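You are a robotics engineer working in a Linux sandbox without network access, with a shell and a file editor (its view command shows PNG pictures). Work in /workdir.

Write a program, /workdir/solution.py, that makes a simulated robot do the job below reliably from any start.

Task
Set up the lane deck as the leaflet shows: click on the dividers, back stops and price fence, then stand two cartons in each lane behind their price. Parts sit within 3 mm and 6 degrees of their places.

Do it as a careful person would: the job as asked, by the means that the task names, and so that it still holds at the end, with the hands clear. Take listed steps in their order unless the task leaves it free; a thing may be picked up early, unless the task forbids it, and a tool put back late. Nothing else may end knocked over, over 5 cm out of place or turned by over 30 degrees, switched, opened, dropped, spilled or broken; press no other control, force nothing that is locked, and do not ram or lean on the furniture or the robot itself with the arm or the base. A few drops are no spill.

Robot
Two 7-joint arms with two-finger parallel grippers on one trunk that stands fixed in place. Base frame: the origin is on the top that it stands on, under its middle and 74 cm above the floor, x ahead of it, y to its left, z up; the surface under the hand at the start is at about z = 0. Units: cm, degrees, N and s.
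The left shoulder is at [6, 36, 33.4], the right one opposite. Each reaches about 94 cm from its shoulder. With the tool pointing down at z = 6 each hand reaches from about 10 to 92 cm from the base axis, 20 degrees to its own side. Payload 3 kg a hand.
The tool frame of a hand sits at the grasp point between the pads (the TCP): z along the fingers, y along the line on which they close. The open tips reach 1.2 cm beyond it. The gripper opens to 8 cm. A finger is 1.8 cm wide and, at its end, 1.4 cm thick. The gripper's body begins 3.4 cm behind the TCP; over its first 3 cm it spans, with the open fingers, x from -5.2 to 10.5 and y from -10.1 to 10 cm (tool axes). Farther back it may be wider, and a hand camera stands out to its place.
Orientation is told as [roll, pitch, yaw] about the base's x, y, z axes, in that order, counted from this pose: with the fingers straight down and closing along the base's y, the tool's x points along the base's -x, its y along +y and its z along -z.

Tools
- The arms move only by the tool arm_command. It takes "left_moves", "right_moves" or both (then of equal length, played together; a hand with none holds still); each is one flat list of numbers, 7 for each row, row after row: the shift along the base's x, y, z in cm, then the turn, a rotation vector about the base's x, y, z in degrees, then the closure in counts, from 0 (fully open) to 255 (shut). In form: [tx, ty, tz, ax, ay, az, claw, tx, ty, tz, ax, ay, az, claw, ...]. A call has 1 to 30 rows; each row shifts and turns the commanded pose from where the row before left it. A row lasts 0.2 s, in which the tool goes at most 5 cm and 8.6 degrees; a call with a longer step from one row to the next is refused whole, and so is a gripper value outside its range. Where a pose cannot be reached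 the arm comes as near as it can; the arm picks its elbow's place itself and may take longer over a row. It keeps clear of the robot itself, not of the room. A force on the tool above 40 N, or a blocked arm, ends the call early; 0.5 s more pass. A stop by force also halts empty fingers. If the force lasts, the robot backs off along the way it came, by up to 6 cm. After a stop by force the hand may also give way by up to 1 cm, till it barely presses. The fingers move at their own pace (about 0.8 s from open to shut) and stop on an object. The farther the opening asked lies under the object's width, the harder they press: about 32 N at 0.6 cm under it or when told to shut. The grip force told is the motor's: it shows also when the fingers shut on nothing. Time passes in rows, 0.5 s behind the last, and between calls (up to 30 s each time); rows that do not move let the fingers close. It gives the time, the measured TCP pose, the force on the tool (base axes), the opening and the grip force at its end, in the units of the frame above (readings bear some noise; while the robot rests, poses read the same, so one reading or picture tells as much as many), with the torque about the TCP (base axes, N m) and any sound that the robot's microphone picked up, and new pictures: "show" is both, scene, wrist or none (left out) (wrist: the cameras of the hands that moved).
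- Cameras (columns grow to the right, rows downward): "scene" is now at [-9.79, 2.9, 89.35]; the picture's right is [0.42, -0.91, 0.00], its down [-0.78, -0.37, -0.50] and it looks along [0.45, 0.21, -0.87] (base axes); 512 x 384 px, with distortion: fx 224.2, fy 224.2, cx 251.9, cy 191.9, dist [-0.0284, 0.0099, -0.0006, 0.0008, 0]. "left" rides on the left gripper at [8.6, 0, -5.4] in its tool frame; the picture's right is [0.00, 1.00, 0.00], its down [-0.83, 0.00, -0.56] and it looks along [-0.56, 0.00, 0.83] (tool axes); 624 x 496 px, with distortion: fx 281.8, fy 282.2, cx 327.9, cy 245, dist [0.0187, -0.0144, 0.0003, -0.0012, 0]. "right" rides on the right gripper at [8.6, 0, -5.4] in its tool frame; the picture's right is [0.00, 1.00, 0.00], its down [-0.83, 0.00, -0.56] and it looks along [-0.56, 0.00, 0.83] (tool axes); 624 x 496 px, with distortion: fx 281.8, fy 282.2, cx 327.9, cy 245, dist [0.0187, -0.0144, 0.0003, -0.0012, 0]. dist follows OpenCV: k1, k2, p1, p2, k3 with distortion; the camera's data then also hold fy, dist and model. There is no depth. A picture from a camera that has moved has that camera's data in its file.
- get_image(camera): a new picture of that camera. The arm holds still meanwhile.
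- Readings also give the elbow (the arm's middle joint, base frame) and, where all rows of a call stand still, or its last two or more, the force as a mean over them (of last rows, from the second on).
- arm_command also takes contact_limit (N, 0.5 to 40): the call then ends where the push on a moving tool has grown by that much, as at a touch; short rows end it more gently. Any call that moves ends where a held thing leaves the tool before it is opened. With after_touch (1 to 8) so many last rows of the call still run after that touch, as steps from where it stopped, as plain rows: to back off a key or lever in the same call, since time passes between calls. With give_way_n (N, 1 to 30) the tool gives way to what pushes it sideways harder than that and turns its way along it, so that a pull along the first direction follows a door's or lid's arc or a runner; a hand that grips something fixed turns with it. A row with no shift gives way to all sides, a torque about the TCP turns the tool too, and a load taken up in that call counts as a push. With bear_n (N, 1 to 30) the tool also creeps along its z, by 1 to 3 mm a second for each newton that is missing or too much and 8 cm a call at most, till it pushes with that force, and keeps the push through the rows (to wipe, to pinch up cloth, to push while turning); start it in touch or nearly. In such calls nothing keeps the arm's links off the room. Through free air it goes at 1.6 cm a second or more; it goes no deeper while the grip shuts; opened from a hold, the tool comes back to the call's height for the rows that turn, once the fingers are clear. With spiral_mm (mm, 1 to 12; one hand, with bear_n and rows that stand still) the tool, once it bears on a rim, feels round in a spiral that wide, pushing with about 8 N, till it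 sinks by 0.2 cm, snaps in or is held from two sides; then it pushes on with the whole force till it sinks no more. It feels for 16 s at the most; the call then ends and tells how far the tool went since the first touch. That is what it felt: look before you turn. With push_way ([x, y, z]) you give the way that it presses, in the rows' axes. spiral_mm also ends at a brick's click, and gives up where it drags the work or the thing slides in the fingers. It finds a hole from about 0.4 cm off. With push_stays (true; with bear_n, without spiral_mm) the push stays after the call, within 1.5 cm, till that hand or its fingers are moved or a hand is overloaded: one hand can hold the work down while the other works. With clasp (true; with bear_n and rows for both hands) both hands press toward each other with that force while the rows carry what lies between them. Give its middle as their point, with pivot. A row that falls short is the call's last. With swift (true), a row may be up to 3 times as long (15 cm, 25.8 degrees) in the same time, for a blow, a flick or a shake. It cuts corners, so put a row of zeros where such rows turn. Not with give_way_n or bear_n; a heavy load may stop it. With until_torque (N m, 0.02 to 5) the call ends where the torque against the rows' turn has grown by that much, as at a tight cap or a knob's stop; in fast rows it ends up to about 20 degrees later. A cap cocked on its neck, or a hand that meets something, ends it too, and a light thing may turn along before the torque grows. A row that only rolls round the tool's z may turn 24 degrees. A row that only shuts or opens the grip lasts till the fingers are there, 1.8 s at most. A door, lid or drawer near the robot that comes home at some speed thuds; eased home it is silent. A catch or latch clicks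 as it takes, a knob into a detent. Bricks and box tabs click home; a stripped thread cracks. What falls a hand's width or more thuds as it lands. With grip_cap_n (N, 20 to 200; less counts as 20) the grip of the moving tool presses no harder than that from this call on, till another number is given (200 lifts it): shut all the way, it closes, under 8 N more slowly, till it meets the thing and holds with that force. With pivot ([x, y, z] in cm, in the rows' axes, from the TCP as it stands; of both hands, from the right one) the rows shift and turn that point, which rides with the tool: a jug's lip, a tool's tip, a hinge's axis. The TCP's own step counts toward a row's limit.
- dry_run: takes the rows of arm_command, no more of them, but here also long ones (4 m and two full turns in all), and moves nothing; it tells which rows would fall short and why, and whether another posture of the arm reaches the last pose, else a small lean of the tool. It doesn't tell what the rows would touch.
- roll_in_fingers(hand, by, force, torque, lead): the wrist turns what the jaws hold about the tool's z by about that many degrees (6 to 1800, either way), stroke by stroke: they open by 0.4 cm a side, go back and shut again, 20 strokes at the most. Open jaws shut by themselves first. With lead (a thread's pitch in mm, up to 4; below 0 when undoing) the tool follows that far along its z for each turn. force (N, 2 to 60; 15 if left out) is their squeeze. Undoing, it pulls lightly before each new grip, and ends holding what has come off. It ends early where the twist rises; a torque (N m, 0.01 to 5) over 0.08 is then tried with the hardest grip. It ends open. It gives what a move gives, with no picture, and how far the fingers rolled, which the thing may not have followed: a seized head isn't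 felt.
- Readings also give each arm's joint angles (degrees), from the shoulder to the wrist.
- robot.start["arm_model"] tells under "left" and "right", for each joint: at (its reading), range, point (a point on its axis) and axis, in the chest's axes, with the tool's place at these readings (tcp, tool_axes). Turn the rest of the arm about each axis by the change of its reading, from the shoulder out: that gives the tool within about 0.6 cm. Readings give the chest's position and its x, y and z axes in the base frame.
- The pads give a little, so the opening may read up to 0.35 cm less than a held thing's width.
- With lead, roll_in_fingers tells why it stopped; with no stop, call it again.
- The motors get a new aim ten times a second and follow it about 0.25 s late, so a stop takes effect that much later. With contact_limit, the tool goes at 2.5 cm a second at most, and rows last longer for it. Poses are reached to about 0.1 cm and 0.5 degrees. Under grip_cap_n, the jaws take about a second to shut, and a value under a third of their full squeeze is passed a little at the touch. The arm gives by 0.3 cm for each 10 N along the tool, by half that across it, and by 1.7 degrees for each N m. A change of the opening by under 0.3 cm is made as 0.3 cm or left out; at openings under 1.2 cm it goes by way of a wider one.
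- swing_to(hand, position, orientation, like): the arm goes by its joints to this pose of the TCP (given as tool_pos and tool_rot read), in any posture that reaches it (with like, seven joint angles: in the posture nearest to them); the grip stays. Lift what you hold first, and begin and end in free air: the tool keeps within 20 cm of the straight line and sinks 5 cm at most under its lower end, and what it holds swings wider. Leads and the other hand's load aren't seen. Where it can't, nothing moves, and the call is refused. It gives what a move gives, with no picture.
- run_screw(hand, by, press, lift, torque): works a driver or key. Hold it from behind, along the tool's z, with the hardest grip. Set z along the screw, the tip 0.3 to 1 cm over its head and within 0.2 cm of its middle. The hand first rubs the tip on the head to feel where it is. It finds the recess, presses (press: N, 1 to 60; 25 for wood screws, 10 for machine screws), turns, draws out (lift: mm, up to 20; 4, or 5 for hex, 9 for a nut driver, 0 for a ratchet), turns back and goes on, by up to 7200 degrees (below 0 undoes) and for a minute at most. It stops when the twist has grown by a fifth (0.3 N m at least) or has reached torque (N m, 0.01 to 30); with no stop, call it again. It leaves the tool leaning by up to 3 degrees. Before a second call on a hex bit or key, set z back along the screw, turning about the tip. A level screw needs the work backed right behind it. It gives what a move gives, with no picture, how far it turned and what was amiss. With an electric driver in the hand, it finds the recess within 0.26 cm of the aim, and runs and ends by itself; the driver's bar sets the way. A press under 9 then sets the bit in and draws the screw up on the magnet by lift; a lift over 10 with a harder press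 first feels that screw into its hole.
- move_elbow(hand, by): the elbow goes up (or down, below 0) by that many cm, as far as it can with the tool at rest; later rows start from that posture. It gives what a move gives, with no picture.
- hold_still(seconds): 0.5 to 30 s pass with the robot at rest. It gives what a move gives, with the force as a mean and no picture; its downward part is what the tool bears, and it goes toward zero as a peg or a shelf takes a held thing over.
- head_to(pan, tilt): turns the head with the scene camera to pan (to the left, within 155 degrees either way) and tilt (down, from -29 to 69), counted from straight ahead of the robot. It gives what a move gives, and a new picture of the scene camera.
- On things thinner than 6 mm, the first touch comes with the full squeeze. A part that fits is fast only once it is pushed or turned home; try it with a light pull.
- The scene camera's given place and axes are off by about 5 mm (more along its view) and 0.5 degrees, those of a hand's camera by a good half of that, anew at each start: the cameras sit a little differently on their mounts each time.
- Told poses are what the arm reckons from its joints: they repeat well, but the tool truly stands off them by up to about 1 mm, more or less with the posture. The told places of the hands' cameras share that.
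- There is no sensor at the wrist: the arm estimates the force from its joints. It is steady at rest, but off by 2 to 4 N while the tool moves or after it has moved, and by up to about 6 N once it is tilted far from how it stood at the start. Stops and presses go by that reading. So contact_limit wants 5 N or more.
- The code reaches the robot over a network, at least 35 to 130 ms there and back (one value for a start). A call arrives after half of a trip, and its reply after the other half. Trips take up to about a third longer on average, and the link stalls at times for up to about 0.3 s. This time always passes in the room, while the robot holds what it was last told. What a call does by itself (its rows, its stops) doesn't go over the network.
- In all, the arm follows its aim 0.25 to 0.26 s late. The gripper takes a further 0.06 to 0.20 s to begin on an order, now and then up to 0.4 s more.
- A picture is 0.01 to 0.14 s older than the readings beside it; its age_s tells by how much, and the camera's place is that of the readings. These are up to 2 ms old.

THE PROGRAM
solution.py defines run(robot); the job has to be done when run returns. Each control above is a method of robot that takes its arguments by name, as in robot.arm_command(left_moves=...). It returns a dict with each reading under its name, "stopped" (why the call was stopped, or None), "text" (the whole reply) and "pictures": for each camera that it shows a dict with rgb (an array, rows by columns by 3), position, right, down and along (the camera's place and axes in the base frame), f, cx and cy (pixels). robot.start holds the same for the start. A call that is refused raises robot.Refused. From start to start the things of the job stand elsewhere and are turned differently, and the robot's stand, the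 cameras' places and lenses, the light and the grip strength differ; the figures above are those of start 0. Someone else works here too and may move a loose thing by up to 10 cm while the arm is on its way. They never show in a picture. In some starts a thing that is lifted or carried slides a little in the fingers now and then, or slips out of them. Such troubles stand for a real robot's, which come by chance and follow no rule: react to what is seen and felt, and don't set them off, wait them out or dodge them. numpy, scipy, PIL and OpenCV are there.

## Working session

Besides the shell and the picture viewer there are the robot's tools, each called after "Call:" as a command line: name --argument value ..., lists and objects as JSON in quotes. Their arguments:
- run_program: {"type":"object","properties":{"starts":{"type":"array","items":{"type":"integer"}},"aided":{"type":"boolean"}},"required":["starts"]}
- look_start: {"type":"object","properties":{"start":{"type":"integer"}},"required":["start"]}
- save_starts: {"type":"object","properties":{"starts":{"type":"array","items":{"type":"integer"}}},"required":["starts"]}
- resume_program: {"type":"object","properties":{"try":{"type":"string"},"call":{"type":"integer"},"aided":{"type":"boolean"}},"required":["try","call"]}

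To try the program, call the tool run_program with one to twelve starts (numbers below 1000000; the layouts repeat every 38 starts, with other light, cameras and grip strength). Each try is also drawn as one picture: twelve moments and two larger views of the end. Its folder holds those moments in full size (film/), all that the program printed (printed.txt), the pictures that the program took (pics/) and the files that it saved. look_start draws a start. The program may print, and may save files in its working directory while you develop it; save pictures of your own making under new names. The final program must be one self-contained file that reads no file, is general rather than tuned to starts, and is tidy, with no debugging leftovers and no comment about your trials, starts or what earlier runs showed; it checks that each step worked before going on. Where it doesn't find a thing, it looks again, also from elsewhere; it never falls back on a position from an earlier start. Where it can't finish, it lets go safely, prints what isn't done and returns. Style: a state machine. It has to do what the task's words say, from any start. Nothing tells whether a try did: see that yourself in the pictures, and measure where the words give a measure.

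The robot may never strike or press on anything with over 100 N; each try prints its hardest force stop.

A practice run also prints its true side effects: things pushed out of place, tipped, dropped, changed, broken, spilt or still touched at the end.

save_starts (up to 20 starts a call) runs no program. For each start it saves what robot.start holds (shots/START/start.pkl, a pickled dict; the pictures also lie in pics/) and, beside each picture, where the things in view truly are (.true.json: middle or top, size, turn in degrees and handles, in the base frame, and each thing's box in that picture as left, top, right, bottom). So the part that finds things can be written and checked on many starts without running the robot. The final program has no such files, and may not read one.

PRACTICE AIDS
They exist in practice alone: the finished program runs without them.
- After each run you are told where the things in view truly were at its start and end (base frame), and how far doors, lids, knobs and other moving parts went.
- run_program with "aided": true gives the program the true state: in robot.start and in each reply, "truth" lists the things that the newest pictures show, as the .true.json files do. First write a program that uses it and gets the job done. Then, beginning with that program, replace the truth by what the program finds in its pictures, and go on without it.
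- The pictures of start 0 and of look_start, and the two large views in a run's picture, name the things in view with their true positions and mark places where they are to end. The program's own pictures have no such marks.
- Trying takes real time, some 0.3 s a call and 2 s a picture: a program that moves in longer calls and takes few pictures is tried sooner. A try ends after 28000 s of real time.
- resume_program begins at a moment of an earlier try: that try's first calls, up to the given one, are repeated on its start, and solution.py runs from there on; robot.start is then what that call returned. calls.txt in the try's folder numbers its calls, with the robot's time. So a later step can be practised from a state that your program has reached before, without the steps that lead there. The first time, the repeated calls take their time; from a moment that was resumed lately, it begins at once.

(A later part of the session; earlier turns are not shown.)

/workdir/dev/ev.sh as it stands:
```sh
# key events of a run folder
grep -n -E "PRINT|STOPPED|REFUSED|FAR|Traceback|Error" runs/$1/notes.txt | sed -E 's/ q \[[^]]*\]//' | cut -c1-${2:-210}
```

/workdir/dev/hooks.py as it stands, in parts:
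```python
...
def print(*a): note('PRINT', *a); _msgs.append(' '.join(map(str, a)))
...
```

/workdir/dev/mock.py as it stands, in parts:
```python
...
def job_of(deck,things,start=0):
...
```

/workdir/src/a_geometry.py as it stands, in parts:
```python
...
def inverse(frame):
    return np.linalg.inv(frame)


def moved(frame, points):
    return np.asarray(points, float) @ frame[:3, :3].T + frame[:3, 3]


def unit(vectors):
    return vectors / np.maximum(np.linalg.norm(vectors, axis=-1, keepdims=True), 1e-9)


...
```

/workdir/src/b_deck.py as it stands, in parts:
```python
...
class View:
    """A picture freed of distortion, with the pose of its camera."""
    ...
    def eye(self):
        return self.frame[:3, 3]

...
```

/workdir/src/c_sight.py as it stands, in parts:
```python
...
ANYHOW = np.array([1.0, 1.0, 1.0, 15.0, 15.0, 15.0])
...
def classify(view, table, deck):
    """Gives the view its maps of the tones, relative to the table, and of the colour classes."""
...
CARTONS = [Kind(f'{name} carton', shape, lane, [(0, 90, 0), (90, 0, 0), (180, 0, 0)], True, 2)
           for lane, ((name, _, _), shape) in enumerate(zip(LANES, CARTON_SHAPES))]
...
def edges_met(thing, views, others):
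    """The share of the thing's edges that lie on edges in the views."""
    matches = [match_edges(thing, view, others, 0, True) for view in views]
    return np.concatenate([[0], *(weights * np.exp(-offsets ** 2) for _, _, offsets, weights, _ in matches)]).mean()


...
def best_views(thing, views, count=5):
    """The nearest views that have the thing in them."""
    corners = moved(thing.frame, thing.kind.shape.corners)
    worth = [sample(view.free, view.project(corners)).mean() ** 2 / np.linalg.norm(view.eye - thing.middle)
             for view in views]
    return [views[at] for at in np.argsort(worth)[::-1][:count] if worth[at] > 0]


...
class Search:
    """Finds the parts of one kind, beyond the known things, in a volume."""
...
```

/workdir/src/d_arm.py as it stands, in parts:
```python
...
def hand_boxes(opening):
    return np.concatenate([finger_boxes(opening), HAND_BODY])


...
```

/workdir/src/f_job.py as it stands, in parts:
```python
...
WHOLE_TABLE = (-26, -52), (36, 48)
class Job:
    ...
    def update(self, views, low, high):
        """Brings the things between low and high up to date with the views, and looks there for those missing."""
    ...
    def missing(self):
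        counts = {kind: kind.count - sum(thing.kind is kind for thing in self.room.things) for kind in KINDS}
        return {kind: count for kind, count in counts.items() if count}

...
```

```bash
cd /workdir && sed -n 300,570p src/f_job.py
```

```text
            return self.failed_grasp('the hand did not get there')
        views.append(arm.picture(room.deck))
        if not (thing.in_lane and agreement(thing, views, room.others(thing))[0] > 0.25):
            seen, score = relocate(thing, views, room.others(thing))
            if score < 0.45 or not seen.is_at(thing.frame, 0.8, 8):
                return self.failed_grasp('it is not where it was seen')
            thing.frame, thing.sure = seen.frame, True
        for other in room.things:
            if not other.place and np.linalg.norm(other.middle - thing.middle) < 18:
                score, shown = agreement(other, views[-1:], room.others(other))
                if score < 0 and shown > 0.6:
                    return self.lose('it is not where it was seen', other)
        if not self.close_in(move):
            return self.failed_grasp('the fingers met something')
        return self.push if isinstance(move, Push) else self.grip

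    @staticmethod
    def close_in(move):
        """Takes the fingers the last of the way to the part; if they meet something, they go back."""
        arm = move.arm
        arrived = (arm.go(move.grip.backed(move.grasp, 3), 1.0, contact_limit=8)
                   and arm.go(move.grasp, 0.5, contact_limit=8))
        if not arrived and apart(arm.tool, move.grasp)[0] > 0.3:
            arm.go(move.grip.backed(arm.aim), 1.5)
            return False
        return True

    def failed_grasp(self, text):
        self.room.failed_grasps.append((self.move.arm, self.move.grasp))
        return self.lose(text, self.move.thing)

    def push(self):
        move = self.move
        move.arm.go(move.end, 0.5, contact_limit=8)
        move.arm.go(line(move.arm.aim, move.grasp, 0.5)[0])
        move.arm.go(raised(move.arm.aim, APPROACH), 1.5)
        self.room.failed_grasps.append((move.arm, move.grasp))
        move.thing.frame = move.goal
        return self.lose('it had to be pushed into the open', move.thing)

    def nudge(self):
        """Shifts a carton by as much as it was seen to be off, without lifting it out of its lane."""
        move, arm = self.move, self.move.arm
        move.place.nudges += 1
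        if not (self.travel(arm, move.grip.backed(move.grasp), move.grip.before) and self.close_in(move)):
            return self.failed_grasp('the fingers met something')
        arm.move_fingers(0)
        end = move.goal @ inverse(move.thing.frame) @ arm.tool
        for tool in (raised(arm.tool, 0.3), raised(end, 0.3), end) if self.holds(move) else ():
            arm.go(tool, 0.3, contact_limit=7)
        return self.release

    def grip(self):
        move = self.move
        move.arm.move_fingers(0)
        if self.holds(move):
            move.thing.place, move.tool_at_lift = None, move.arm.tool
            move.hold = inverse(move.thing.frame) @ move.arm.tool
            return self.carry
        self.let_go(move)
        return self.failed_grasp('the grip missed it')

    @staticmethod
    def holds(move):
        return abs(move.arm.opening - move.grip.width + 0.05) < 0.2 + 0.03 * move.grip.width

    def carrying(self):
        move = self.move
        return move and move.tool_at_lift is not None and move.thing in self.room.things and self.holds(move)

    @staticmethod
    def let_go(move):
        move.arm.last_sound = None
        move.arm.move_fingers(move.grip.after)
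        move.arm.go(move.grip.backed(move.arm.aim), 1.5)

    def dropped(self):
        move = self.move
        back = move.thing.frame[:3, 3] - move.held[:3, 3]
        move.thing.frame = shift(*unit(back) * min(5, np.linalg.norm(back))) @ move.held
        self.let_go(move)
        return self.lose('it slipped from the fingers', move.thing)

    def way_on(self, move):
        """The way for the loaded hand to just over the move's goal, or None."""
        arm, room = move.arm, self.room
        obstacles = room.obstacles(move.thing)
        return room.route(arm, arm.tool, room.hover(move), move.body, obstacles, 1.0, arm.joints, CARRYING_PACE)

    def carry(self):
        move, arm = self.move, self.move.arm
        path = self.way_on(move)
        arrived = path is not None and arm.follow(path)
        if not self.holds(move):
            return self.dropped
        if not arrived:
            arm.go(raised(arm.aim, 3), 1.0, contact_limit=8)
            return self.setback(f'{move.thing.kind.name}: its way is barred', self.reroute)
        arm.raise_elbow()
        return self.aim

    def aim(self):
        """Sees in one picture how the part sits in the fingers and where its place is."""
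        move, room = self.move, self.room
        arm, others, unseen = move.arm, room.others(move.thing), move.goal @ move.hold
        view = arm.picture(room.deck)
        seen = in_hand(Thing(move.thing.kind, move.held), [view], others, arm.tool, move.tool_at_lift)
        move.hold = inverse(seen.frame) @ arm.tool if seen else move.hold
        move.target = move.goal @ move.hold
        if isinstance(move, Handover):
            self.views = [view]
            return self.take_over
        if move.place and seen:
            fixed = [other for other in others if other.kind is DECK or other.place and other.kind not in CARTONS]
            loose = [seen, *(other for other in others if other not in fixed)]
            move.target = deck_offset(view, fixed, loose) @ move.target
        if move.thing.kind in CARTONS:
            # A carton's edges are soft, so a small miss is as likely to lie in the picture as in the grip.
            miss = (unseen - move.target)[:2, 3]
            move.target = shift(*0.4 * miss * (np.abs(miss) < 0.42)) @ move.target
        if apart(arm.tool, move.target)[1] > 3 and not room.fits(move):
            return self.setback(f'{move.thing.kind.name}: it has swung in the fingers', self.reroute)
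        return self.click if move.place and move.thing.kind not in CARTONS else self.stand

    def take_over(self):
        """The other hand grips the part by its top; then the first one lets go and leaves."""
        given = self.move
        given.arm.waiting = True
        taken = self.reach_for(given)
        if taken and self.close_in(taken):
            taken.arm.move_fingers(0)
            self.let_go(given if self.holds(taken) else taken)
        self.move = taken if taken and given.arm.claw < 255 else given
        given.arm.waiting = False
        self.park(self.move.arm.partner)
        if not self.holds(self.move):
            return self.dropped
        if self.move is given:
            self.room.failed_grasps += [(taken.arm, taken.grasp)] if taken else []
            return self.setback(f'{given.thing.kind.name}: the other hand did not get it', self.reroute)
        taken.hold, taken.tool_at_lift = inverse(given.thing.frame) @ taken.arm.tool, taken.arm.tool
        return self.reroute

    def reach_for(self, given):
        """Brings the free hand before the part in the other one; gives its move, or None."""
        room, giver, arm, thing = self.room, given.arm, given.arm.partner, given.thing
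        for _ in range(3):
            thing.frame = expected = given.held
            move = next((move for move in room.receptions(given)
                         if self.way_to(arm, move.grip.backed(move.grasp), move.grip.before, [move.grasp] * 3)), None)
            if move is None or not self.travel(arm, move.grip.backed(move.grasp), move.grip.before):
                break
            views, others = self.views + [arm.picture(room.deck)], room.others(thing) + [giver.hand_as_thing()]
            thing.frame = (in_hand(thing, views, others, giver.tool, given.tool_at_lift) or thing).frame
            given.hold = inverse(thing.frame) @ giver.tool
            if thing.is_at(expected, 0.6, 6):
                return move
        return None

    def click(self):
        move, arm = self.move, self.move.arm
        arm.last_sound = None

        def height():
            return arm.tool[2, 3] - move.target[2, 3]

        if arm.go(raised(move.target, STUD_HEIGHT + 0.3), 0.5, contact_limit=8):
            arm.send(line(arm.aim, raised(move.target, 0.3), 0.2))
        if arm.last_sound != 'snap' and height() < 0.48:
            arm.press()
        elif arm.last_sound != 'snap' and height() < 1.8:
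            arm.feel_round()
        if arm.last_sound != 'snap' and height() < 0.6 and self.holds(move):
            self.press_anew(move)
        if arm.last_sound == 'snap':
            return self.release
        if not self.holds(move):
            return self.dropped
        arm.go(self.room.hover(move), 0.5)
        move.tries += 1
        self.amiss_at = move.goal[:3, 3] if move.tries > 1 else None
        return self.setback(f'the {move.place.name} did not click', self.aim if move.tries < 2 else self.reroute)

    def press_anew(self, move):
        """Lets the part settle on its studs, and presses it with a new grip."""
        arm = move.arm
        arm.move_fingers(move.grip.after)
        move.hold = move.grip.tool
        arm.go(raised(move.goal @ move.hold, 0.3), 0.3, contact_limit=8)
        arm.move_fingers(0)
        if self.holds(move) and arm.last_sound != 'snap':
            arm.press()

    def stand(self):
        """Lowers the part till it touches; if it lands on an edge in its lane, it is tried a little beside."""
        move, arm = self.move, self.move.arm
        height = arm.tool[2, 3] - move.target[2, 3]
        for ahead in (0, 0.15, -0.15) if move.place else (0,):
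            target = shift(*ahead * self.room.deck[:3, 0]) @ move.target
            if all(arm.go(raised(target, over), 0.5, contact_limit=7) for over in (height, 1.2)):
                arm.go(raised(target, min(0, (move.goal @ move.grip.tool - target)[2, 3]) - 0.08), 0.3, contact_limit=7)
            if not self.holds(move):
                return self.dropped
            if arm.tool[2, 3] - target[2, 3] < (0.6 if move.place else 2.0):
                return self.release
            arm.go(raised(target, height), 1.0)
        self.amiss_at = move.goal[:3, 3]
        return self.setback(f'the {move.thing.kind.name} met something', self.reroute)

    def reroute(self):
        """Finds another end for the move of the part in the hand."""
        move = self.move
        if not self.holds(move):
            return self.dropped
        move.thing.frame = move.held
        for other in self.room.onward(move) if move.tries < 5 else ():
            path = self.way_on(other)
            if path and move.arm.can_follow(path + [other.goal @ other.hold] * 3):
                other.tries, other.tool_at_lift = move.tries + 1, move.tool_at_lift
                self.move = other
                return self.carry
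        return self.put_down

    def put_down(self):
        """Lowers the part in the hand onto whatever is below it."""
        move, arm, obstacles = self.move, self.move.arm, self.room.obstacles(self.move.thing)
        move.thing.frame = move.held
        path = line(arm.tool, raised(arm.tool, -move.thing.lowest), 0.3)
        clear = itertools.takewhile(lambda tool: clearance([tool @ move.grip.hand_after], obstacles)[0] > 0.4, path)
        arm.follow(list(clear), contact_limit=7)
        self.let_go(move)
        return self.lose('it was put down where it hung', move.thing)

    def release(self):
        move = self.move
        move.thing.frame, move.thing.place = move.goal, move.place
        self.room.used_spots.append(move.goal[:3, 3])
        self.inspected = [thing for thing in self.inspected if thing is not move.thing]
        self.let_go(move)
        return self.choose if move.thing.upright else self.lose('it was laid down', move.thing)

    def recover(self):
        """Starts afresh after a step that failed, with the hands empty."""
        for arm in self.arms:
            arm.aim, arm.waiting = arm.tool, False
        if self.carrying():
            return self.put_down
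        return self.search_table if self.steps else self.locate_deck

    def finish(self):
        """Empties and clears the hands, and tells what is not done."""
        try:
            if self.carrying():
                self.put_down()
            if self.room:
                self.park_both()
        except (self.robot.Refused, ValueError) as trouble:
            print(f'the hands may not be clear: {trouble}')
        left = [place.name for step in self.steps for place in self.open_places(step)]
        if left or not self.steps:
            print('not done:', ', '.join(left) or 'all of the job')
        else:
            print('the lane deck is set up')


def run(robot):
    Job(robot).run()
```

```bash
cd /workdir && sed -n 1,290p src/e_plan.py
```

```text
# ---------------------------------------------------------------------------------------- planning

TABLE_BOX = box(-60, 140, -130, 130, -5, 0)
WALL_BOX = box(39, 60, -130, 100, 0, 150)
BACK_BOX = box(22, 39, -35, 35, 0, 27)
APPROACH = 5.0
HOPELESS = 20.0


class Grip:
    """A way to hold a part: the tool's pose in the part's frame, its way out in its own, and the openings."""

    def __init__(self, tool, width, cost=0.0, way_out=-Z, openings=None):
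        self.tool, self.width, self.cost, self.way_out = tool, width, cost, way_out
        self.before, self.after = openings or (max(width + 1.3, 2.0), max(width + 0.7, 1.4))
        self.hand_before, self.hand_after = hand_boxes(self.before), hand_boxes(self.after)
        self.stands = tool[2, 2] < -0.4 and moved(tool, CUBE @ self.hand_after[:, :3, :3].swapaxes(1, 2)
                                                  + self.hand_after[:, None, :3, 3])[..., 2].min() > 0.15

    def backed(self, tool, distance=APPROACH):
        return tool @ shift(*distance * self.way_out)


def grips(kind, across, width, points, leans=range(0, 360, 15), towards=-Z):
    """Grips that close along one axis at points (x, y, z, cost), leaning about that axis."""
    found = []
    for (*point, cost), lean, closing in itertools.product(points, leans, (across, -across)):
        fingers = moved(spin(*lean * across), towards)
        found.append(Grip(pose(point, np.array([np.cross(closing, fingers), closing, fingers]).T), width, cost))
    gaps = clearance([grip.tool @ grip.hand_after for grip in found], kind.shape.boxes)
    return [grip for grip, gap in zip(found, gaps) if gap > 0.09]


def top_grips(kind, across, width, points, lean, openings=None):
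    """Grips on a standing part, which the hand leaves straight upwards."""
    def slant(grip):
        return math.degrees(math.acos(min(1, -grip.tool[2, 2])))

    return [Grip(grip.tool, width, grip.cost + (slant(grip) / 30) ** 2, grip.tool[2, :3], openings)
            for grip in grips(kind, across, width, points, range(-lean, lean + 1, 15)) if grip.stands]


def divider_grips():
    """The grips on a standing divider, and those on one that lies anyhow."""
    middles, along = (0, -2, 2, -4, 4), (0, -2, 2, -4, 4, -5.5, 5.5)
    top = [(x, 0, z, abs(x) / 2 + z - 3.1) for x in middles for z in (3.1, 3.6, 4.1)]
    anyhow = grips(DIVIDER, Y, 0.3, [(x, 0, z, abs(x) / 8 + z / 2 - 1.3) for x in along for z in (2.6, 3.6)])
    anyhow += grips(DIVIDER, Y, 1.6, [(x, 0, z, 0.5 - z) for x in along for z in (0.3, -0.4)])
    for side in (1, -1):
        ledge = [(x, 1.5 * side, FOOT / 2, 1) for x in (*middles, -5.2, 5.2)]
        anyhow += grips(DIVIDER, Z, FOOT, ledge, [0], -side * Y)
    return top_grips(DIVIDER, Y, 0.3, top, 45), anyhow


def stop_grips():
    """The grips on a standing back stop, and those on one that lies anyhow."""
    top = top_grips(STOP, X, 0.4, [(-1.1, 0, 5.0, 0), (-1.1, 0, 5.5, 0.4)], 30)
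    top += top_grips(STOP, Y, 4.2, [(-1.1, 0, 5.4, 1.0), (-1.1, 0, 5.8, 1.4)], 45)
    anyhow = grips(STOP, X, 0.4, [(-1.1, y, z, 0) for y in (0, -1.4, 1.4) for z in (4.6, 5.2)])
    anyhow += grips(STOP, Y, 4.2, [(0.4, 0, 0.4, 0), (1.0, 0, 0.4, 0.4), (-0.7, 0, 0.6, 0.2), (-1.4, 0, 0.6, 0.5),
                                   (-1.1, 0, 3, 1), (-1.1, 0, 5, 1)])
    anyhow += grips(STOP, Z, FOOT, [(0.8, y, FOOT / 2, 0.5) for y in (-1.6, 1.6)], towards=-X)
    return top, anyhow


def fence_grips():
    """The grips on the standing fence, and those on it when it lies anyhow."""
    along, slope = (-1.6, 1.6, -3.6, 3.6, -6, 6, -10, 10), spin(y=27)[:3, :3]
    top = [(-0.65, y, z, z - 2.9 + abs(y) / 4) for y in along for z in (2.9, 3.4, 3.9)]
    anyhow = grips(FENCE, X, 0.3, [(-0.65, y, z, abs(y) / 4 + z - 2.6) for y in along for z in (2.6, 3.6)])
    anyhow += grips(FENCE, Z, FOOT, [(x, y, FOOT / 2, abs(y) / 4) for x in (0.9, 1.2) for y in along], towards=-X)
    anyhow += grips(FENCE, X, 1.6, [(0, y, z, abs(y) / 4 + 0.5 - z) for y in along for z in (0.3, -0.4)])
    anyhow += grips(FENCE, Z, 3.4, [(x, y, 1.7, abs(y) / 4 + 1) for x in (-0.7, -1.3) for y in along], (-15, 0, 15), X)
    anyhow += grips(FENCE, slope[2], 3.75, [(-0.95, y, 1.21, abs(y) / 4 + 2) for y in along], [0], slope[0])
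    return top_grips(FENCE, X, 0.3, top, 30), anyhow


def carton_grips(kind):
    """The grips on a standing carton, and those on one that lies anyhow."""
    depth, width, height = np.ptp(kind.shape.corners, axis=0)
    top = top_grips(kind, Y, width, [(0, 0, height - down, 1.3 - down) for down in (1.3, 0.7, 0.2, -0.1)], 45)
    top += top_grips(kind, X, depth, [(0, 0, height - down, 2.3 - down) for down in (1.3, 0.0)], 45)
    top += top_grips(kind, Y, width, [(0, 0, height + 0.1, 6)], 30, (width + 0.6,) * 2)
    levels = 0.9, height / 2, height - 0.9
    anyhow = grips(kind, Y, width, [(x * depth, 0, z, abs(x)) for x in (0, -0.25, 0.25, -0.5, 0.5) for z in levels])
    anyhow += grips(kind, X, depth, [(0, y, z, abs(y) / 6) for y in (0, -1.7, 1.7) for z in levels])
    return top, anyhow


OPEN_HAND, SHUT_HAND = (Grip(TOOL_DOWN, opening, openings=(opening, opening)) for opening in (FULL_OPENING, 0.0))
GRIPS = {DIVIDER: divider_grips(), STOP: stop_grips(), FENCE: fence_grips()}
GRIPS.update({kind: carton_grips(kind) for kind in CARTONS})
TOP_GRIPS, ALL_GRIPS = ({kind: both[at] for kind, both in GRIPS.items()} for at in (0, 1))
NUDGE_GRIPS = {kind: top_grips(kind, Y, CARTON_WIDTH, [(0, 0, height + 0.4, 0)], 30, (CARTON_WIDTH + 0.65,) * 2)
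               for kind, (_, _, height) in zip(CARTONS, LANES)}


def crowding(first, second, least=2.0):
    """What it costs that the boxes of one arm come near those of the other."""
    gaps = clearance(first, second, far=7.0)
    return np.where(gaps > least, 7 - gaps, np.inf)


class Place:
    """Where one part belongs, and its rank in the order of the work."""

    def __init__(self, name, kind, frame, rank):
        self.name, self.kind, self.frame, self.rank = name, kind, frame, rank
        self.nudges = 0

    def just_missed_by(self, thing):
        return thing.kind is self.kind and thing.in_lane and not thing.place and thing.is_at(self.frame, 0.9, 10)


def leaflet_steps(deck):
    """The places, step by step as the leaflet has them; low cartons go first, to leave the fingers room."""
    ranks = itertools.count()

    def place(name, kind, x, y):
        return Place(name, kind, deck @ shift(x, y, DECK_TOP), next(ranks))

    def row(name, ahead):
        return [place(f'{name} {CARTONS[lane].name}', CARTONS[lane],
                      LANE_FRONT + 0.2 + 0.3 * ahead + (ahead + 0.5) * LANES[lane][1], LANE_Y[lane])
                for lane in np.argsort([height for _, _, height in LANES])]

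    return [[place(f'divider {at + 1}', DIVIDER, 0, DIVIDER_Y[at]) for at in reversed(range(len(DIVIDER_Y)))],
            [place(f'back stop {at + 1}', STOP, STOP_X[at], LANE_Y[at]) for at in reversed(range(len(LANES)))],
            [place('price fence', FENCE, FENCE_X, 0)], row('rear', 1), row('front', 0)]


class Move:
    """One part's way, in one hand, to a goal: its place, or a spot on the table."""

    def __init__(self, arm, thing, grip, goal, place=None, cost=0.0):
        self.arm, self.thing, self.grip, self.goal, self.place, self.cost = arm, thing, grip, goal, place, cost
        self.hold, self.tries = grip.tool, 0
        self.tool_at_lift = self.target = self.end = None

    @property
    def grasp(self):
        return self.thing.frame @ self.hold

    @property
    def held(self):
        """The part's pose, reckoned from the hand's."""
        return self.arm.tool @ inverse(self.hold)

    @property
    def body(self):
        """The boxes of the hand and its load, in the tool's frame."""
        return np.concatenate([hand_boxes(self.grip.width), inverse(self.hold) @ self.thing.kind.shape.boxes])


class Handover(Move):
    """A fallen part's way to a pose in the air, in which the other hand can take it by its top."""


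class Nudge(Move):
    """A carton's way, within its lane, over the last bit to its place."""

    def __init__(self, arm, thing, grip, place, cost):
        goal = min(place.kind.twins(place.frame), key=lambda goal: apart(thing.frame, goal)[1])
        super().__init__(arm, thing, grip, goal, place, cost)
        self.end = goal @ grip.tool


class Push(Move):
    """A part's way before the fingers, which go from the start to the end."""

    def __init__(self, arm, thing, fingers, start, end, goal, cost):
        grip = Grip(inverse(thing.frame) @ start, fingers.width, 0, start[2, :3], (fingers.width,) * 2)
        super().__init__(arm, thing, grip, goal, None, cost)
        self.end = end


def cheapest_first(moves):
    return sorted(moves, key=lambda move: move.cost)


def varied(moves):
    """The best of the moves, with no more than two for one hand and grip, and those to goals well apart."""
    picked = []
    for move in cheapest_first(moves):
        alike = [other for other in picked if other.arm is move.arm and other.grip is move.grip]
        if len(alike) < 2 and all(np.linalg.norm(other.goal - move.goal) > 8 for other in alike):
            picked.append(move)
    return picked[:24]


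class Room:
    """What stands where, and the ways between."""

    def __init__(self, arms, deck):
        self.arms, self.deck, self.things, self.unseen = arms, deck, [], []
        self.failed_grasps, self.used_spots = [], []
        self.trunk = [Thing(HEAD_POLE, shift()), *(Thing(ARM_FOOT, shift(*arm.chain.shoulder[:2])) for arm in arms)]
        self.trunk_boxes, self.fixtures = np.concatenate([part.boxes for part in self.trunk]), []
        self.clutter = [deck @ box(-25, 39, -55, 50, 0, 9), deck @ BACK_BOX, deck @ box(-30, 39, -130, -55, 0, 20)]

    def others(self, *without):
        everything = *self.things, *self.fixtures, *self.trunk, Thing(DECK, self.deck)
        return [other for other in everything if other not in without]

    def obstacles(self, *without):
        """Boxes round all but the robot, which keeps its links clear of itself; the table comes first."""
        return np.concatenate([[TABLE_BOX, self.deck @ WALL_BOX, *self.clutter, *self.unseen],
                               *(other.boxes for other in self.others(*without) if other not in self.trunk)])

    def reach_costs(self, arm, tools, options, obstacles, taking=True):
        """What it costs the arm to come to, or leave, each of these poses with these grips (inf: it can't)."""
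        tools, obstacles = np.array(tools), np.array([*obstacles, *arm.keep_out])
        hands = np.array([grip.hand_before if taking else grip.hand_after for grip in options])
        ways_out = (tools[:, :3, :3] @ np.array([grip.way_out for grip in options])[..., None])[..., 0]
        cramping = [shift(*arm.partner.chain.shoulder[:2]) @ box(-9, 9, -12, 12, 0, 70), *self.trunk[0].boxes]
        costs = np.zeros(len(tools))
        for distance, whole_arm in ((0, False), (APPROACH / 2, False), (APPROACH, False), (0, True), (APPROACH, True)):
            left = np.flatnonzero(np.isfinite(costs))
            if not len(left):
                break
            poses = tools[left]
            poses[:, :3, 3] += distance * ways_out[left]
            if whole_arm:
                joints, strain = arm.chain.solve(poses)
                links = arm.chain.link_boxes(joints)[:, 1:]
                costs[left] += np.where(clearance(links, obstacles, far=0.1) > 0, strain / 2, np.inf)
                whole = np.concatenate([links, poses[:, None] @ hands[left]], 1)
                costs[left] += (6 - clearance(whole, cramping, far=6)) / 3
            else:
                gaps = clearance(poses[:, None] @ hands[left], [*obstacles, *self.trunk_boxes], far=1.0)
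                costs[left] += np.where(gaps > 0.12, (1 if distance else 2) * (1 - gaps) ** 2, np.inf)
        return costs

    def route(self, arm, start, goal, body, obstacles, margin, joints=None, pace=3.8):
        """The lowest way up, across and down on which the boxes of the body keep the margin, or None."""
        def gaps(path):
            bodies = np.array(path)[:, None] @ body
            return np.minimum(clearance(bodies, boxes[~tall], margin + 0.1),
                              clearance(bodies, boxes[tall], margin + 0.1) + slack)

        obstacles = np.array([*obstacles, *arm.keep_out])
        boxes = np.concatenate([obstacles, self.trunk_boxes])
        tall = boxes[:, 2, 3] + np.abs(boxes[:, 2, :3]).sum(1) > 50
        slack = margin + 0.3 - clearance(np.array([start, goal])[:, None] @ body, boxes[tall], margin + 0.3).min()
        least = min(0.3, gaps([start, goal]).min()) - 0.1
        for floor in np.arange(min(start[2, 3], goal[2, 3]), 50, 1.0):
            ends = [raised(end, max(0, floor - end[2, 3])) for end in (start, goal)]
            if gaps(ends).min() < margin:
                continue
            first = arm.chain.solve(ends[:1], None if joints is None else joints[None])[0][0]
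            across = arm.chain.sweep(*ends, first, arm.chain.solve(ends[1:])[0][0], pace)
            between = [pose((a[:3, 3] + b[:3, 3]) / 2, b[:3, :3]) for a, b in zip([ends[0], *across], across)]
            if gaps(across + between).min() < margin:
                continue
            path = line(start, ends[0], 2.0) + across + line(ends[1], goal, 2.0)
            angles, strain = arm.chain.solve(path)
            if gaps(path).min() > least and np.isfinite(strain).all() and \
                    clearance(arm.chain.link_boxes(angles)[:, 1:], obstacles, far=0.1).min() > 0:
                return path
        return None

    def hover(self, move):
        """The tool's pose over the goal at which the load is still clear of all round it."""
        heights = np.arange(0 if isinstance(move, Handover) else 1.8, 14, 0.5)
        bodies = [raised(move.goal, height) @ move.thing.kind.shape.boxes for height in heights]
        gaps = clearance(bodies, self.obstacles(move.thing))
        return raised(move.goal @ move.hold, heights[np.argmax(gaps > 1.0)])

    def takes(self, arm, thing, options=None, ignored=()):
        """The grips with which the arm can take the thing, as (cost, grip), the cheapest first."""
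        options = options or (TOP_GRIPS if thing.upright else ALL_GRIPS)[thing.kind]
        tools = thing.frame @ np.array([grip.tool for grip in options])
        costs = [grip.cost for grip in options] + self.reach_costs(arm, tools, options, self.obstacles(thing, *ignored))
        costs += 0 if thing.upright else 3 * (1 + tools[:, 2, 2])
        for tool in [tool for which, tool in self.failed_grasps if which is arm]:
            costs += 4 * np.exp(-(((tools - tool) * (3, 3, 3, 0.4)) ** 2).sum((1, 2)) / 2)
        return [(costs[at], options[at]) for at in np.argsort(costs) if np.isfinite(costs[at])]

    def endings(self, arm, thing, takes, goals, goal_costs, place=None):
        """The moves that set the thing down at one of the goals, from takes given as (cost, grip)."""
        found = []
        for cost, grip in takes[:1500 // len(goals)] if len(goals) else ():
            leaving = self.reach_costs(arm, goals @ grip.tool, [grip] * len(goals), self.obstacles(thing), False)
            found += [Move(arm, thing, grip, goal, place, total)
                      for goal, total in zip(goals, cost + goal_costs + leaving) if np.isfinite(total)]
        return found

    def moves(self, thing, goals, goal_costs, options=None):
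```

```bash
cd /workdir && cat tmp/q49.py; cat dev/rs.py; sh dev/ev.sh 037_start80 150 | tail -70
```

```text
from dev.mock import *
import dev.mock as M, itertools, sys
def view_of(e):
    p=dict(e['pic']); p['rgb']=cv2.imdecode(p['rgb'],1)
    v=View(p,e['mount'],e['tool']@hand_boxes(e['opening'])[:7]); classify(v,e['table'],e['deck']); return v
Lg=L('/workdir/runs/037_start80/log.pkl')
g=[e for e in Lg if e['name']=='search_table'][:12]
j=job_of(g[0]['deck'],g[0]['things']); V=[view_of(e) for e in g]
old=Search.best
def best(s,fits,w,least):
    for sc,t in sorted(fits,key=lambda f:-f[0])[:7]:
        near=best_views(t,s.views); print('  %.2f'%sc,t.middle,'tilt %.0f'%np.degrees(np.arccos(min(1,abs(t.frame[2,2])))),'low %.2f'%t.lowest,'edges %.2f'%edges_met(t,near,s.known))
    print(); return old(s,fits,w,least)
Search.best=best
j.update(V,*WHOLE_TABLE)
"""Replays the logged searches: python3 -m dev.rs RUN..."""
from dev.mock import *
import dev.mock as M, sys, time, itertools
np.set_printoptions(suppress=True,linewidth=220,precision=2)
def view_of(e):
    p=dict(e['pic']); p['rgb']=cv2.imdecode(p['rgb'],1)
    v=View(p,e['mount'],e['tool']@hand_boxes(e['opening'])[:7]); classify(v,e['table'],e['deck']); return v
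for run in sys.argv[1:]:
    Lg=L('/workdir/runs/%s/log.pkl'%run); done=0
    for name,g in itertools.groupby(enumerate(Lg),key=lambda x:x[1]['name']):
        if name not in('search_near','search_table') or done>5: continue
        g=list(g); i0=g[0][0]; g=[e for _,e in g][:5 if name=='search_near' else 12]; done+=1
        j=job_of(g[0]['deck'],g[0]['things']); V=[view_of(e) for e in g]; t0=time.time()
        if name=='search_near':
            v=V[-1]; d=v.frame[:3,:3]@unit(np.array([0,-.16,1])); x,y,_=moved(inverse(j.room.deck),v.eye+d*(1-v.eye[2])/d[2])
            box_=np.maximum((x-20,y-20),WHOLE_TABLE[0]),np.minimum((x+20,y+20),WHOLE_TABLE[1])
        else: box_=WHOLE_TABLE
        old=list(j.room.things); j.update(V,*box_)
        T=[o for e in g for o in (e.get('truth') or [])]
        for t in j.room.things:
            if t not in old:
                c=[o for o in T if t.kind.name in o['name']]; o=min(c,key=lambda o:np.linalg.norm(o['centre']-t.middle)) if c else None
                near=best_views(t,V); ot=j.room.others(t); a=agreement(t,near,ot); d=np.linalg.norm(o['centre']-t.middle) if o else 99
                print(run,i0,name[7:],t.kind.name,t.middle,'tilt %.0f'%np.degrees(np.arccos(min(1,t.frame[2,2]))),'agree %.2f %.1f hits %.2f'%(*a,likeness(t,near,ot)-a[0]),'err %.2f'%d,o and o['tilt'],'BAD' if d>.5 else '',flush=True)
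        gone=[t.kind.name for t in old if t not in j.room.things]
        if j.missing() or gone: print(run,i0,name[7:],'missing',[(k.name,n) for k,n in j.missing().items()],'gone',gone,flush=True)
166:    TRUTH aim divider off(tool) [ 0.49  0.01 -0.19] tilt 0 yaw -90.0 mine -90.2 FAR
175:PRINT the divider 2 did not click
178:    TRUTH aim divider off(tool) [ 0.61 -0.04 -0.23] tilt 1 yaw -89.0 mine -89.1 FAR
187:PRINT the divider 2 did not click
194:    TRUTH aim divider off(tool) [ 0.66  0.02 -0.36] tilt 1 yaw 180.0 mine 179.8 FAR
199:  #152 arm_c right rows=5 t=287.6 [45.47, 7.79, 3.05] [0.0, -15.4, 89.9] F [-0.9, -1.9, 2.7] w 0.24 e 54.32 STOPPED stopped in row 5 (right hand):
370:    TRUTH approach back stop off(tool) [ 1.39 -5.02 -0.03] tilt 0 yaw -84.0 mine -84.8 FAR
383:    TRUTH aim back stop off(tool) [-39.96  -9.63   3.58] tilt 0 yaw -128.0 mine -90.1 FAR
446:  #305 arm_c right rows=3 t=536.4 [33.97, -0.09, 6.39] [-0.3, -0.1, 89.4] F [-1.1, 2.1, 3.7] w 0.35 e 61.21 HEARD snap STOPPED stopped in row 3 (r
584:  #378 arm_c left rows=5 t=644.4 [32.51, -7.92, 8.49] [-0.5, 0.2, -89.5] F [1.1, 0.2, 0.2] w 3.54 e 60.2 STOPPED stopped in row 5 (left hand): the
708:    TRUTH approach flush block carton off(tool) [-0.27 -0.11  0.83] tilt 0 yaw -80.0 mine -69.6 FAR
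721:    TRUTH aim flush block carton off(tool) [-0.54 -0.15  0.99] tilt 63 yaw -94.0 mine -90.2 FAR
729:  #458 arm_c right rows=6 t=797.9 [44.01, 9.82, 17.77] [-29.9, 0.4, 179.9] F [0.0, -0.6, 1.1] w 6.75 e 57.09 STOPPED stopped in row 6 (right hand)
736:PRINT flush block carton: the other hand did not get it
744:    TRUTH aim flush block carton off(tool) [ 0.02 -0.09  1.08] tilt 55 yaw -92.0 mine -90.7 FAR
756:PRINT flush block carton: the other hand did not get it
763:    TRUTH aim flush block carton off(tool) [ 1.73 -0.07  1.  ] tilt 3 yaw -91.0 mine -90.5 FAR
782:PRINT flush block carton: the other hand did not get it
791:    TRUTH aim flush block carton off(tool) [ 2.01  0.08 -0.03] tilt 71 yaw -47.0 mine -72.5 FAR
800:PRINT flush block carton: it was laid down
1144:PRINT no way to set the front flush block carton
1411:PRINT no way to set the front flush block carton
1678:PRINT no way to set the front flush block carton
1865:Traceback (most recent call last):
1894:    if s.n > 1500 or _t.process_time() > 900: raise RuntimeError('dev cap')
1896:RuntimeError: dev cap
```

```bash
cd /workdir && ls runs | tr '\n' ' '; echo; for r in runs/03[0-7]_start*; do n=$(grep -c 'search_near\|search_table' $r/notes.txt 2>/dev/null); echo -n "$(basename $r):$n "; done; cat dev/mock.py | head -60
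```

```text
002_start1 004_start1 005_start1 006_start1 007_start1 008_start0 008_start8 009_start0 009_start14 009_start18 009_start19 009_start24 009_start25 009_start8 009_start9 010_start1 010_start14 011_start1 014_start2 014_start3 015_start2 015_start3 015_start4 016_start1 017_start1 017_start2 017_start5 018_start1 018_start10 018_start11 018_start12 018_start2 018_start5 018_start6 018_start7 019_start0 019_start10 019_start5 019_start7 020_start1 021_start5 022_start0 022_start10 022_start5 022_start7 023_start18 023_start2 023_start24 023_start25 023_start3 023_start4 024_start18 025_start14 025_start18 025_start2 025_start22 025_start25 025_start3 026_start11 026_start13 026_start30 026_start6 026_start8 026_start9 027_start8 028_start15 028_start16 028_start17 028_start19 028_start8 028_start9 029_start19 029_start20 029_start21 029_start23 029_start26 029_start9 030_start27 030_start28 030_start29 030_start31 030_start32 030_start33 031_start1 031_start12 031_start34 031_start35 031_start36 031_start37 032_start35 033_start46 033_start56 033_start59 033_start62 033_start70 033_start73 034_start100 034_start78 034_start84 034_start85 034_start94 034_start97 035_start85 036_start122 036_start138 036_start76 036_start85 037_start79 037_start80 037_start81 037_start82 037_start83 037_start86 
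030_start27:1 030_start28:1 030_start29:3 030_start31:2 030_start32:2 030_start33:0 031_start1:0 031_start12:2 031_start34:1 031_start35:19 031_start36:0 031_start37:0 032_start35:0 033_start46:0 033_start56:0 033_start59:2 033_start62:3 033_start70:0 033_start73:1 034_start100:2 034_start78:3 034_start84:0 034_start85:5 034_start94:1 034_start97:0 035_start85: 036_start122:0 036_start138:0 036_start76:0 036_start85:0 037_start79:2 037_start80:7 037_start81:0 037_start82:1 037_start83:1 037_start86:2 from dev.common import *
load_src(globals(),['a_geometry','b_deck','c_shapes','c_sight','d_arm','e_plan','f_job'])
KK={k.name:k for k in [*KINDS,LEAFLET,DECK,ARM_FOOT,HEAD_POLE]}
class Mock:
    class Refused(Exception): pass
    def __init__(s,start=0):
        s.start=L('/workdir/shots/%d/start.pkl'%start); s.rows=0
    def put(s,arm,tool,seed=None):
        q=arm.chain.solve([tool],seed)[0][0]; n=arm.name
        return {n+'_tool_pos':tool[:3,3].tolist(),n+'_tool_rot':Rotation.from_matrix((tool@TOOL_DOWN)[:3,:3]).as_euler('xyz',degrees=True).tolist(),n+'_joint angles':q.tolist(),'stopped':None,'text':''}
    def arm_command(s,**kw):
        arm=s.job.arms['right_moves' in kw]; rows=np.reshape(kw[arm.name+'_moves'],(-1,7)); t=arm.aim
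        for r in rows: t=pose(t[:3,3]+r[:3],(spin(*r[3:6])@t)[:3,:3])
        s.rows+=len(rows)
        return {**s.put(arm,t),arm.name+'_gripper_width':8*(1-rows[-1,6]/255)}
    def dry_run(s,**kw): return {'text':'every row is in reach'}
    def swing_to(s,**kw): return {}
def job_of(deck,things,start=0):
    r=Mock(start); j=Job(r); r.job=j; j.room=Room(j.arms,deck); j.steps=leaflet_steps(deck); P={p.name:p for s in j.steps for p in s}
    for n,f,pl in things:
        t=Thing(KK[n],f); t.place=P.get(pl)
        if t.kind in KINDS: j.room.things.append(t)
        elif t.kind is LEAFLET: j.room.fixtures.append(t)
    j.room.clutter=[deck@box(-30,39,-130,-52,0,20)]
    for a in j.arms: j.readings.update(r.put(a,a.rest)); a.aim=a.tool
    return j
```

```bash
cd /workdir && cat dev/hooks.py; cat dev/logs.py
```

```text
# ======== development hooks (never part of the final file)
import pickle as _pk, builtins as _b, time as _t, traceback as _tb
np.set_printoptions(suppress=True, linewidth=250, precision=2)
_notes = open('notes.txt', 'w'); _msgs = []; _pics = []; _states = []
def note(*a): _b.print(*a, file=_notes, flush=True)
def print(*a): note('PRINT', *a); _msgs.append(' '.join(map(str, a)))
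class _Spy:
    def __init__(s, r): s._r = r; s.start = r.start; s.Refused = r.Refused; s.n = 0; s.job = None
    def __getattr__(s, name):
        f = getattr(s._r, name)
        def call(**kw):
            s.n += 1
            if s.n > 1500 or _t.process_time() > 900: raise RuntimeError('dev cap')
            try: r = f(**kw)
            except s.Refused as e: note('  #%d %s REFUSED %s' % (s.n, name, e)); raise
            if name == 'dry_run':
                if 'every row is in reach' not in r['text']: note('  #%d dry_run %s' % (s.n, r['text'][:400].replace('\n', ' ')))
            elif name in ('get_image', 'head_to'):
                h = kw.get('camera', 'scene'); j = s.job; a = j.arms[h == 'right']; p = dict(r['pictures'][h])
                p['rgb'] = cv2.imencode('.png', p['rgb'])[1]
                _pics.append(dict(n=s.n, name=s.state if h != 'scene' else 'scene', arm=h, pic=p, tool=a.tool, opening=a.opening, truth=r.get('truth'), mount=a.mount, table=a.table,
                                  deck=j.room and j.room.deck, things=j.room and [(t.kind.name, t.frame.copy(), t.place and t.place.name) for t in j.room.others()],
                                  move=j.move and (j.room.things.index(j.move.thing) if j.move.thing in j.room.things else -1, j.move.hold, j.move.goal, j.move.arm.name)))
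                note('  #%d picture %d %s' % (s.n, len(_pics) - 1, h))
            else:
                h = kw.get('hand') or ('left' if 'left_moves' in kw else 'right')
                note('  #%d %s %s rows=%d t=%.1f' % (s.n, name[:5], h, len(kw.get(h + '_moves', [])) // 7, r['time']), r[h + '_tool_pos'], r[h + '_tool_rot'], 'F', r[h + '_ft_force'], 'w', r[h + '_gripper_width'],
                     'e', r[h + '_elbow'][2], 'q', np.round(r[h + '_joint angles']).astype(int).tolist(), *(['HEARD', r['heard']] if r.get('heard') else []), *(['STOPPED', r['stopped']] if r['stopped'] else []))
                if 'spiral_mm' in kw or r['stopped'] or 'out of reach' in r['text']: note('    TEXT', ' | '.join(l for l in r['text'].split('\n') if not l.startswith(('left_', 'right_', 'chest', 'head', 'time'))))
            m = s.job.move
            if m and r.get('truth') and s.state in ('carry', 'aim', 'click', 'stand', 'release', 'approach', 'grip') and name != 'dry_run':
                tool = m.arm.tool
                fr = m.thing.frame if s.state in ('approach', 'grip', 'release') else tool @ inverse(m.hold); mid = moved(fr, m.thing.kind.shape.middle)
                c = [o for o in r['truth'] if m.thing.kind.name in o['name']]
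                if c and name == 'get_image':
                    o = min(c, key=lambda o: np.linalg.norm(o['centre'] - mid)); d = (o['centre'] - mid) @ tool[:3, :3]
                    note('    TRUTH', s.state, m.thing.kind.name, 'off(tool)', d, 'tilt', o['tilt'], 'yaw', o['yaw'], 'mine %.1f' % wrap(np.degrees(np.arctan2(fr[1, 0], fr[0, 0])) - 90), 'FAR' if np.linalg.norm(d) > .3 or o['tilt'] > 1 else '')
            return r
        return call
def _wrap(name):
    f = getattr(Job, name)
    def g(self):
        self.robot.state = name; t = _t.process_time(); m = self.move; before = m and m.hold
        if name in ('choose', 'reroute'): _states.append(dict(name=name, n=self.robot.n, deck=self.room.deck, clutter=self.room.clutter, readings={k: v for k, v in self.readings.items() if k not in ('pictures', 'truth')}, things=[(t.kind.name, t.frame.copy(), t.place and t.place.name) for t in self.room.others()]))
        note('STATE', name, len(_states) - 1 if name in ('choose', 'reroute') else ''); out = f(self); m = self.move
        if name in ('choose', 'reroute') and out in (self.approach, self.carry, self.nudge): note('  PLAN', type(m).__name__, m.arm.name, m.thing.kind.name, m.thing.middle, '->', m.place and m.place.name, m.goal[:3, 3], 'grip', m.grip.tool[:3, 3], m.grip.width, 'z', m.grip.tool[:3, 2], 'cost %.1f' % m.cost, 'cpu %.1f' % (_t.process_time() - t))
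        if name == 'aim' and m.target is not None: note('  AIM', m.thing.kind.name, 'slide', step_between(inverse(before), inverse(m.hold)), 'deck', step_between(m.goal @ m.hold, m.target))
        return out
    setattr(Job, name, g)
for _n in ('clear_view locate_deck calibrate_cameras take_stock search_near search_table inspect choose approach push grip dropped carry aim click stand release take_over reroute put_down recover secure dead_end nudge').split():
    if hasattr(Job, _n): _wrap(_n)
_agreement = agreement
def agreement(thing, views, others):
    r = _agreement(thing, views, others); import sys
    who = sys._getframe(1).f_code.co_name
    if who in ('approach', 'aim', 'update'): note('   agree', who, thing.kind.name, thing.middle, '%.2f %.2f' % r, 'at place' if thing.place else '')
    return r
def run(robot):
    spy = _Spy(robot); job = Job(spy); spy.job = job; spy.state = ''
    try: job.run()
    except Exception: note(_tb.format_exc()); _msgs.append('CRASH ' + _tb.format_exc()[-120:])
    finally:
        _pk.dump(_pics, open('log.pkl', 'wb')); _pk.dump(_states, open('states.pkl', 'wb'))
        _b.print(' | '.join(_msgs)[-400:], 'cpu %.0f' % _t.process_time())
from dev.common import *
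load_src(globals(),['a_geometry','b_deck','c_shapes','c_sight','d_arm'])
KK={k.name:k for k in [*KINDS,LEAFLET,DECK,ARM_FOOT,HEAD_POLE]}
TN={'lane divider':DIVIDER,'back stop':STOP,'price fence':FENCE,**{k.name:k for k in CARTONS}}
PAL=np.array([(255,0,0),(160,0,255),(0,200,200),(255,140,0),(255,255,255),(0,90,0),(255,255,0),(70,70,110)],np.float32)
def load(run):
    return L(glob.glob('/workdir/runs/%s/log.pkl'%run)[0])
def view_of(e,mount=None,table=None,deck=None):
    p=dict(e['pic']); p['rgb']=cv2.imdecode(p['rgb'],1)
    v=View(p,e['mount'] if mount is None else mount,e['tool']@hand_boxes(e['opening'])[:7] if e['name']!='scene' else ())
    t=e['table'] if table is None else table
    if t is not None: classify(v,t,e['deck'] if deck is None else deck)
    return v
def things_of(e): return [Thing(KK[n],f) for n,f,_ in e['things']]
def truth(e):
    t=e.get('truth') or []
    return t.get('things',[]) if isinstance(t,dict) else t
def draw(v,things,s=1,others=()):
    im=np.uint8(cv2.resize(v.rgb,None,fx=s,fy=s,interpolation=cv2.INTER_CUBIC).clip(0,255)).copy()
    for t in things:
        p,n,o=visible_edges(t,v,[x for x in list(things)+list(others) if x is not t])
        for u,k in zip((v.project(p)+.5)*s-.5,o): cv2.circle(im,tuple(np.int32(np.round(u*16))),8,(0,255,0) if k else (255,0,255),-1,cv2.LINE_AA,4)
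    return im
def cls(v): return v.classes@PAL/255
```

```bash
cd /workdir && cat > tmp/q50.py <<'EOF'
"""All carton fits in logged searches: score, edges, error."""
from dev.mock import *
import dev.mock as M, sys, itertools, pickle
np.set_printoptions(suppress=True,linewidth=220,precision=2)
def view_of(e):
    p=dict(e['pic']); p['rgb']=cv2.imdecode(p['rgb'],1)
    v=View(p,e['mount'],e['tool']@hand_boxes(e['opening'])[:7]); classify(v,e['table'],e['deck']); return v
rows=[]; cur={}
old=Search.fit
def fit(s,guess,spread):
    sc,t=old(s,guess,spread)
    if s.kind in CARTONS and sc>0.4:
        near=best_views(t,s.views); c=[o for o in cur['T'] if t.kind.name in o['name']]
        o=min(c,key=lambda o:np.linalg.norm(o['centre']-t.middle)) if c else None
        rows.append((cur['run'],cur['i'],cur['name'],t.kind.name,sc,edges_met(t,near,s.known),np.linalg.norm(o['centre']-t.middle) if o else 99,np.degrees(np.arccos(min(1,abs(t.frame[2,2])))),o['tilt'] if o else -1,t.lowest,spread is ANYHOW,t.middle))
    return sc,t
Search.fit=fit
for run in sys.argv[2:]:
    Lg=L('/workdir/runs/%s/log.pkl'%run); done=0
    for name,g in itertools.groupby(enumerate(Lg),key=lambda x:x[1]['name']):
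        if name not in('search_near','search_table') or done>2: continue
        g=list(g); i0=g[0][0]; g=[e for _,e in g][:5 if name=='search_near' else 12]
        j=job_of(g[0]['deck'],g[0]['things'])
        if not any(k in CARTONS for k in j.missing()): continue
        done+=1; V=[view_of(e) for e in g]
        if name=='search_near':
            v=V[-1]; d=v.frame[:3,:3]@unit(np.array([0,-.16,1])); x,y,_=moved(inverse(j.room.deck),v.eye+d*(1-v.eye[2])/d[2])
            box_=np.maximum((x-20,y-20),WHOLE_TABLE[0]),np.minimum((x+20,y+20),WHOLE_TABLE[1])
        else: box_=WHOLE_TABLE
        cur.update(run=run,i=i0,name=name,T=[o for e in g for o in (e.get('truth') or [])])
        j.update(V,*box_)
        print(run,i0,name,len(rows),flush=True)
pickle.dump(rows,open('/workdir/tmp/%s.pkl'%sys.argv[1],'wb'))
EOF
(timeout 500 python3 -m tmp.q50 fa $(cd runs; ls -d 025_* 026_* 028_* 029_* 030_*) > tmp/fa.txt 2>&1 &) ; timeout 500 python3 -m tmp.q50 fb $(cd runs; ls -d 031_* 033_* 034_* 037_*) > tmp/fb.txt 2>&1; sleep 20; cat tmp/fa.txt tmp/fb.txt
```

```text
025_start18 56 search_near 8
025_start18 71 search_near 16
025_start2 52 search_near 24
025_start22 66 search_near 34
025_start3 70 search_near 41
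026_start8 96 search_near 50
028_start15 87 search_near 58
028_start15 98 search_near 67
028_start17 73 search_near 76
028_start8 79 search_near 84
Traceback (most recent call last):
  File "/workdir/tmp/q50.py", line 19, in <module>
    Lg=L('/workdir/runs/%s/log.pkl'%run); done=0
  File "/workdir/dev/common.py", line 5, in L
    def L(f): return pickle.load(open(f,'rb'))
                                 ~~~~^^^^^^^^
FileNotFoundError: [Errno 2] No such file or directory: '/workdir/runs/028_start9/log.pkl'
031_start12 73 search_near 9
031_start34 54 search_near 19
the front moth ball carton is off its place
031_start35 74 search_near 27
031_start35 89 search_near 59
the front flush block carton is off its place
031_start35 95 search_near 93
033_start73 56 search_near 102
034_start78 66 search_near 110
034_start78 81 search_near 118
034_start94 71 search_near 125
037_start80 36 search_table 156
the back stop 2 is off its place
the back stop 1 is off its place
037_start80 92 search_table 166
```

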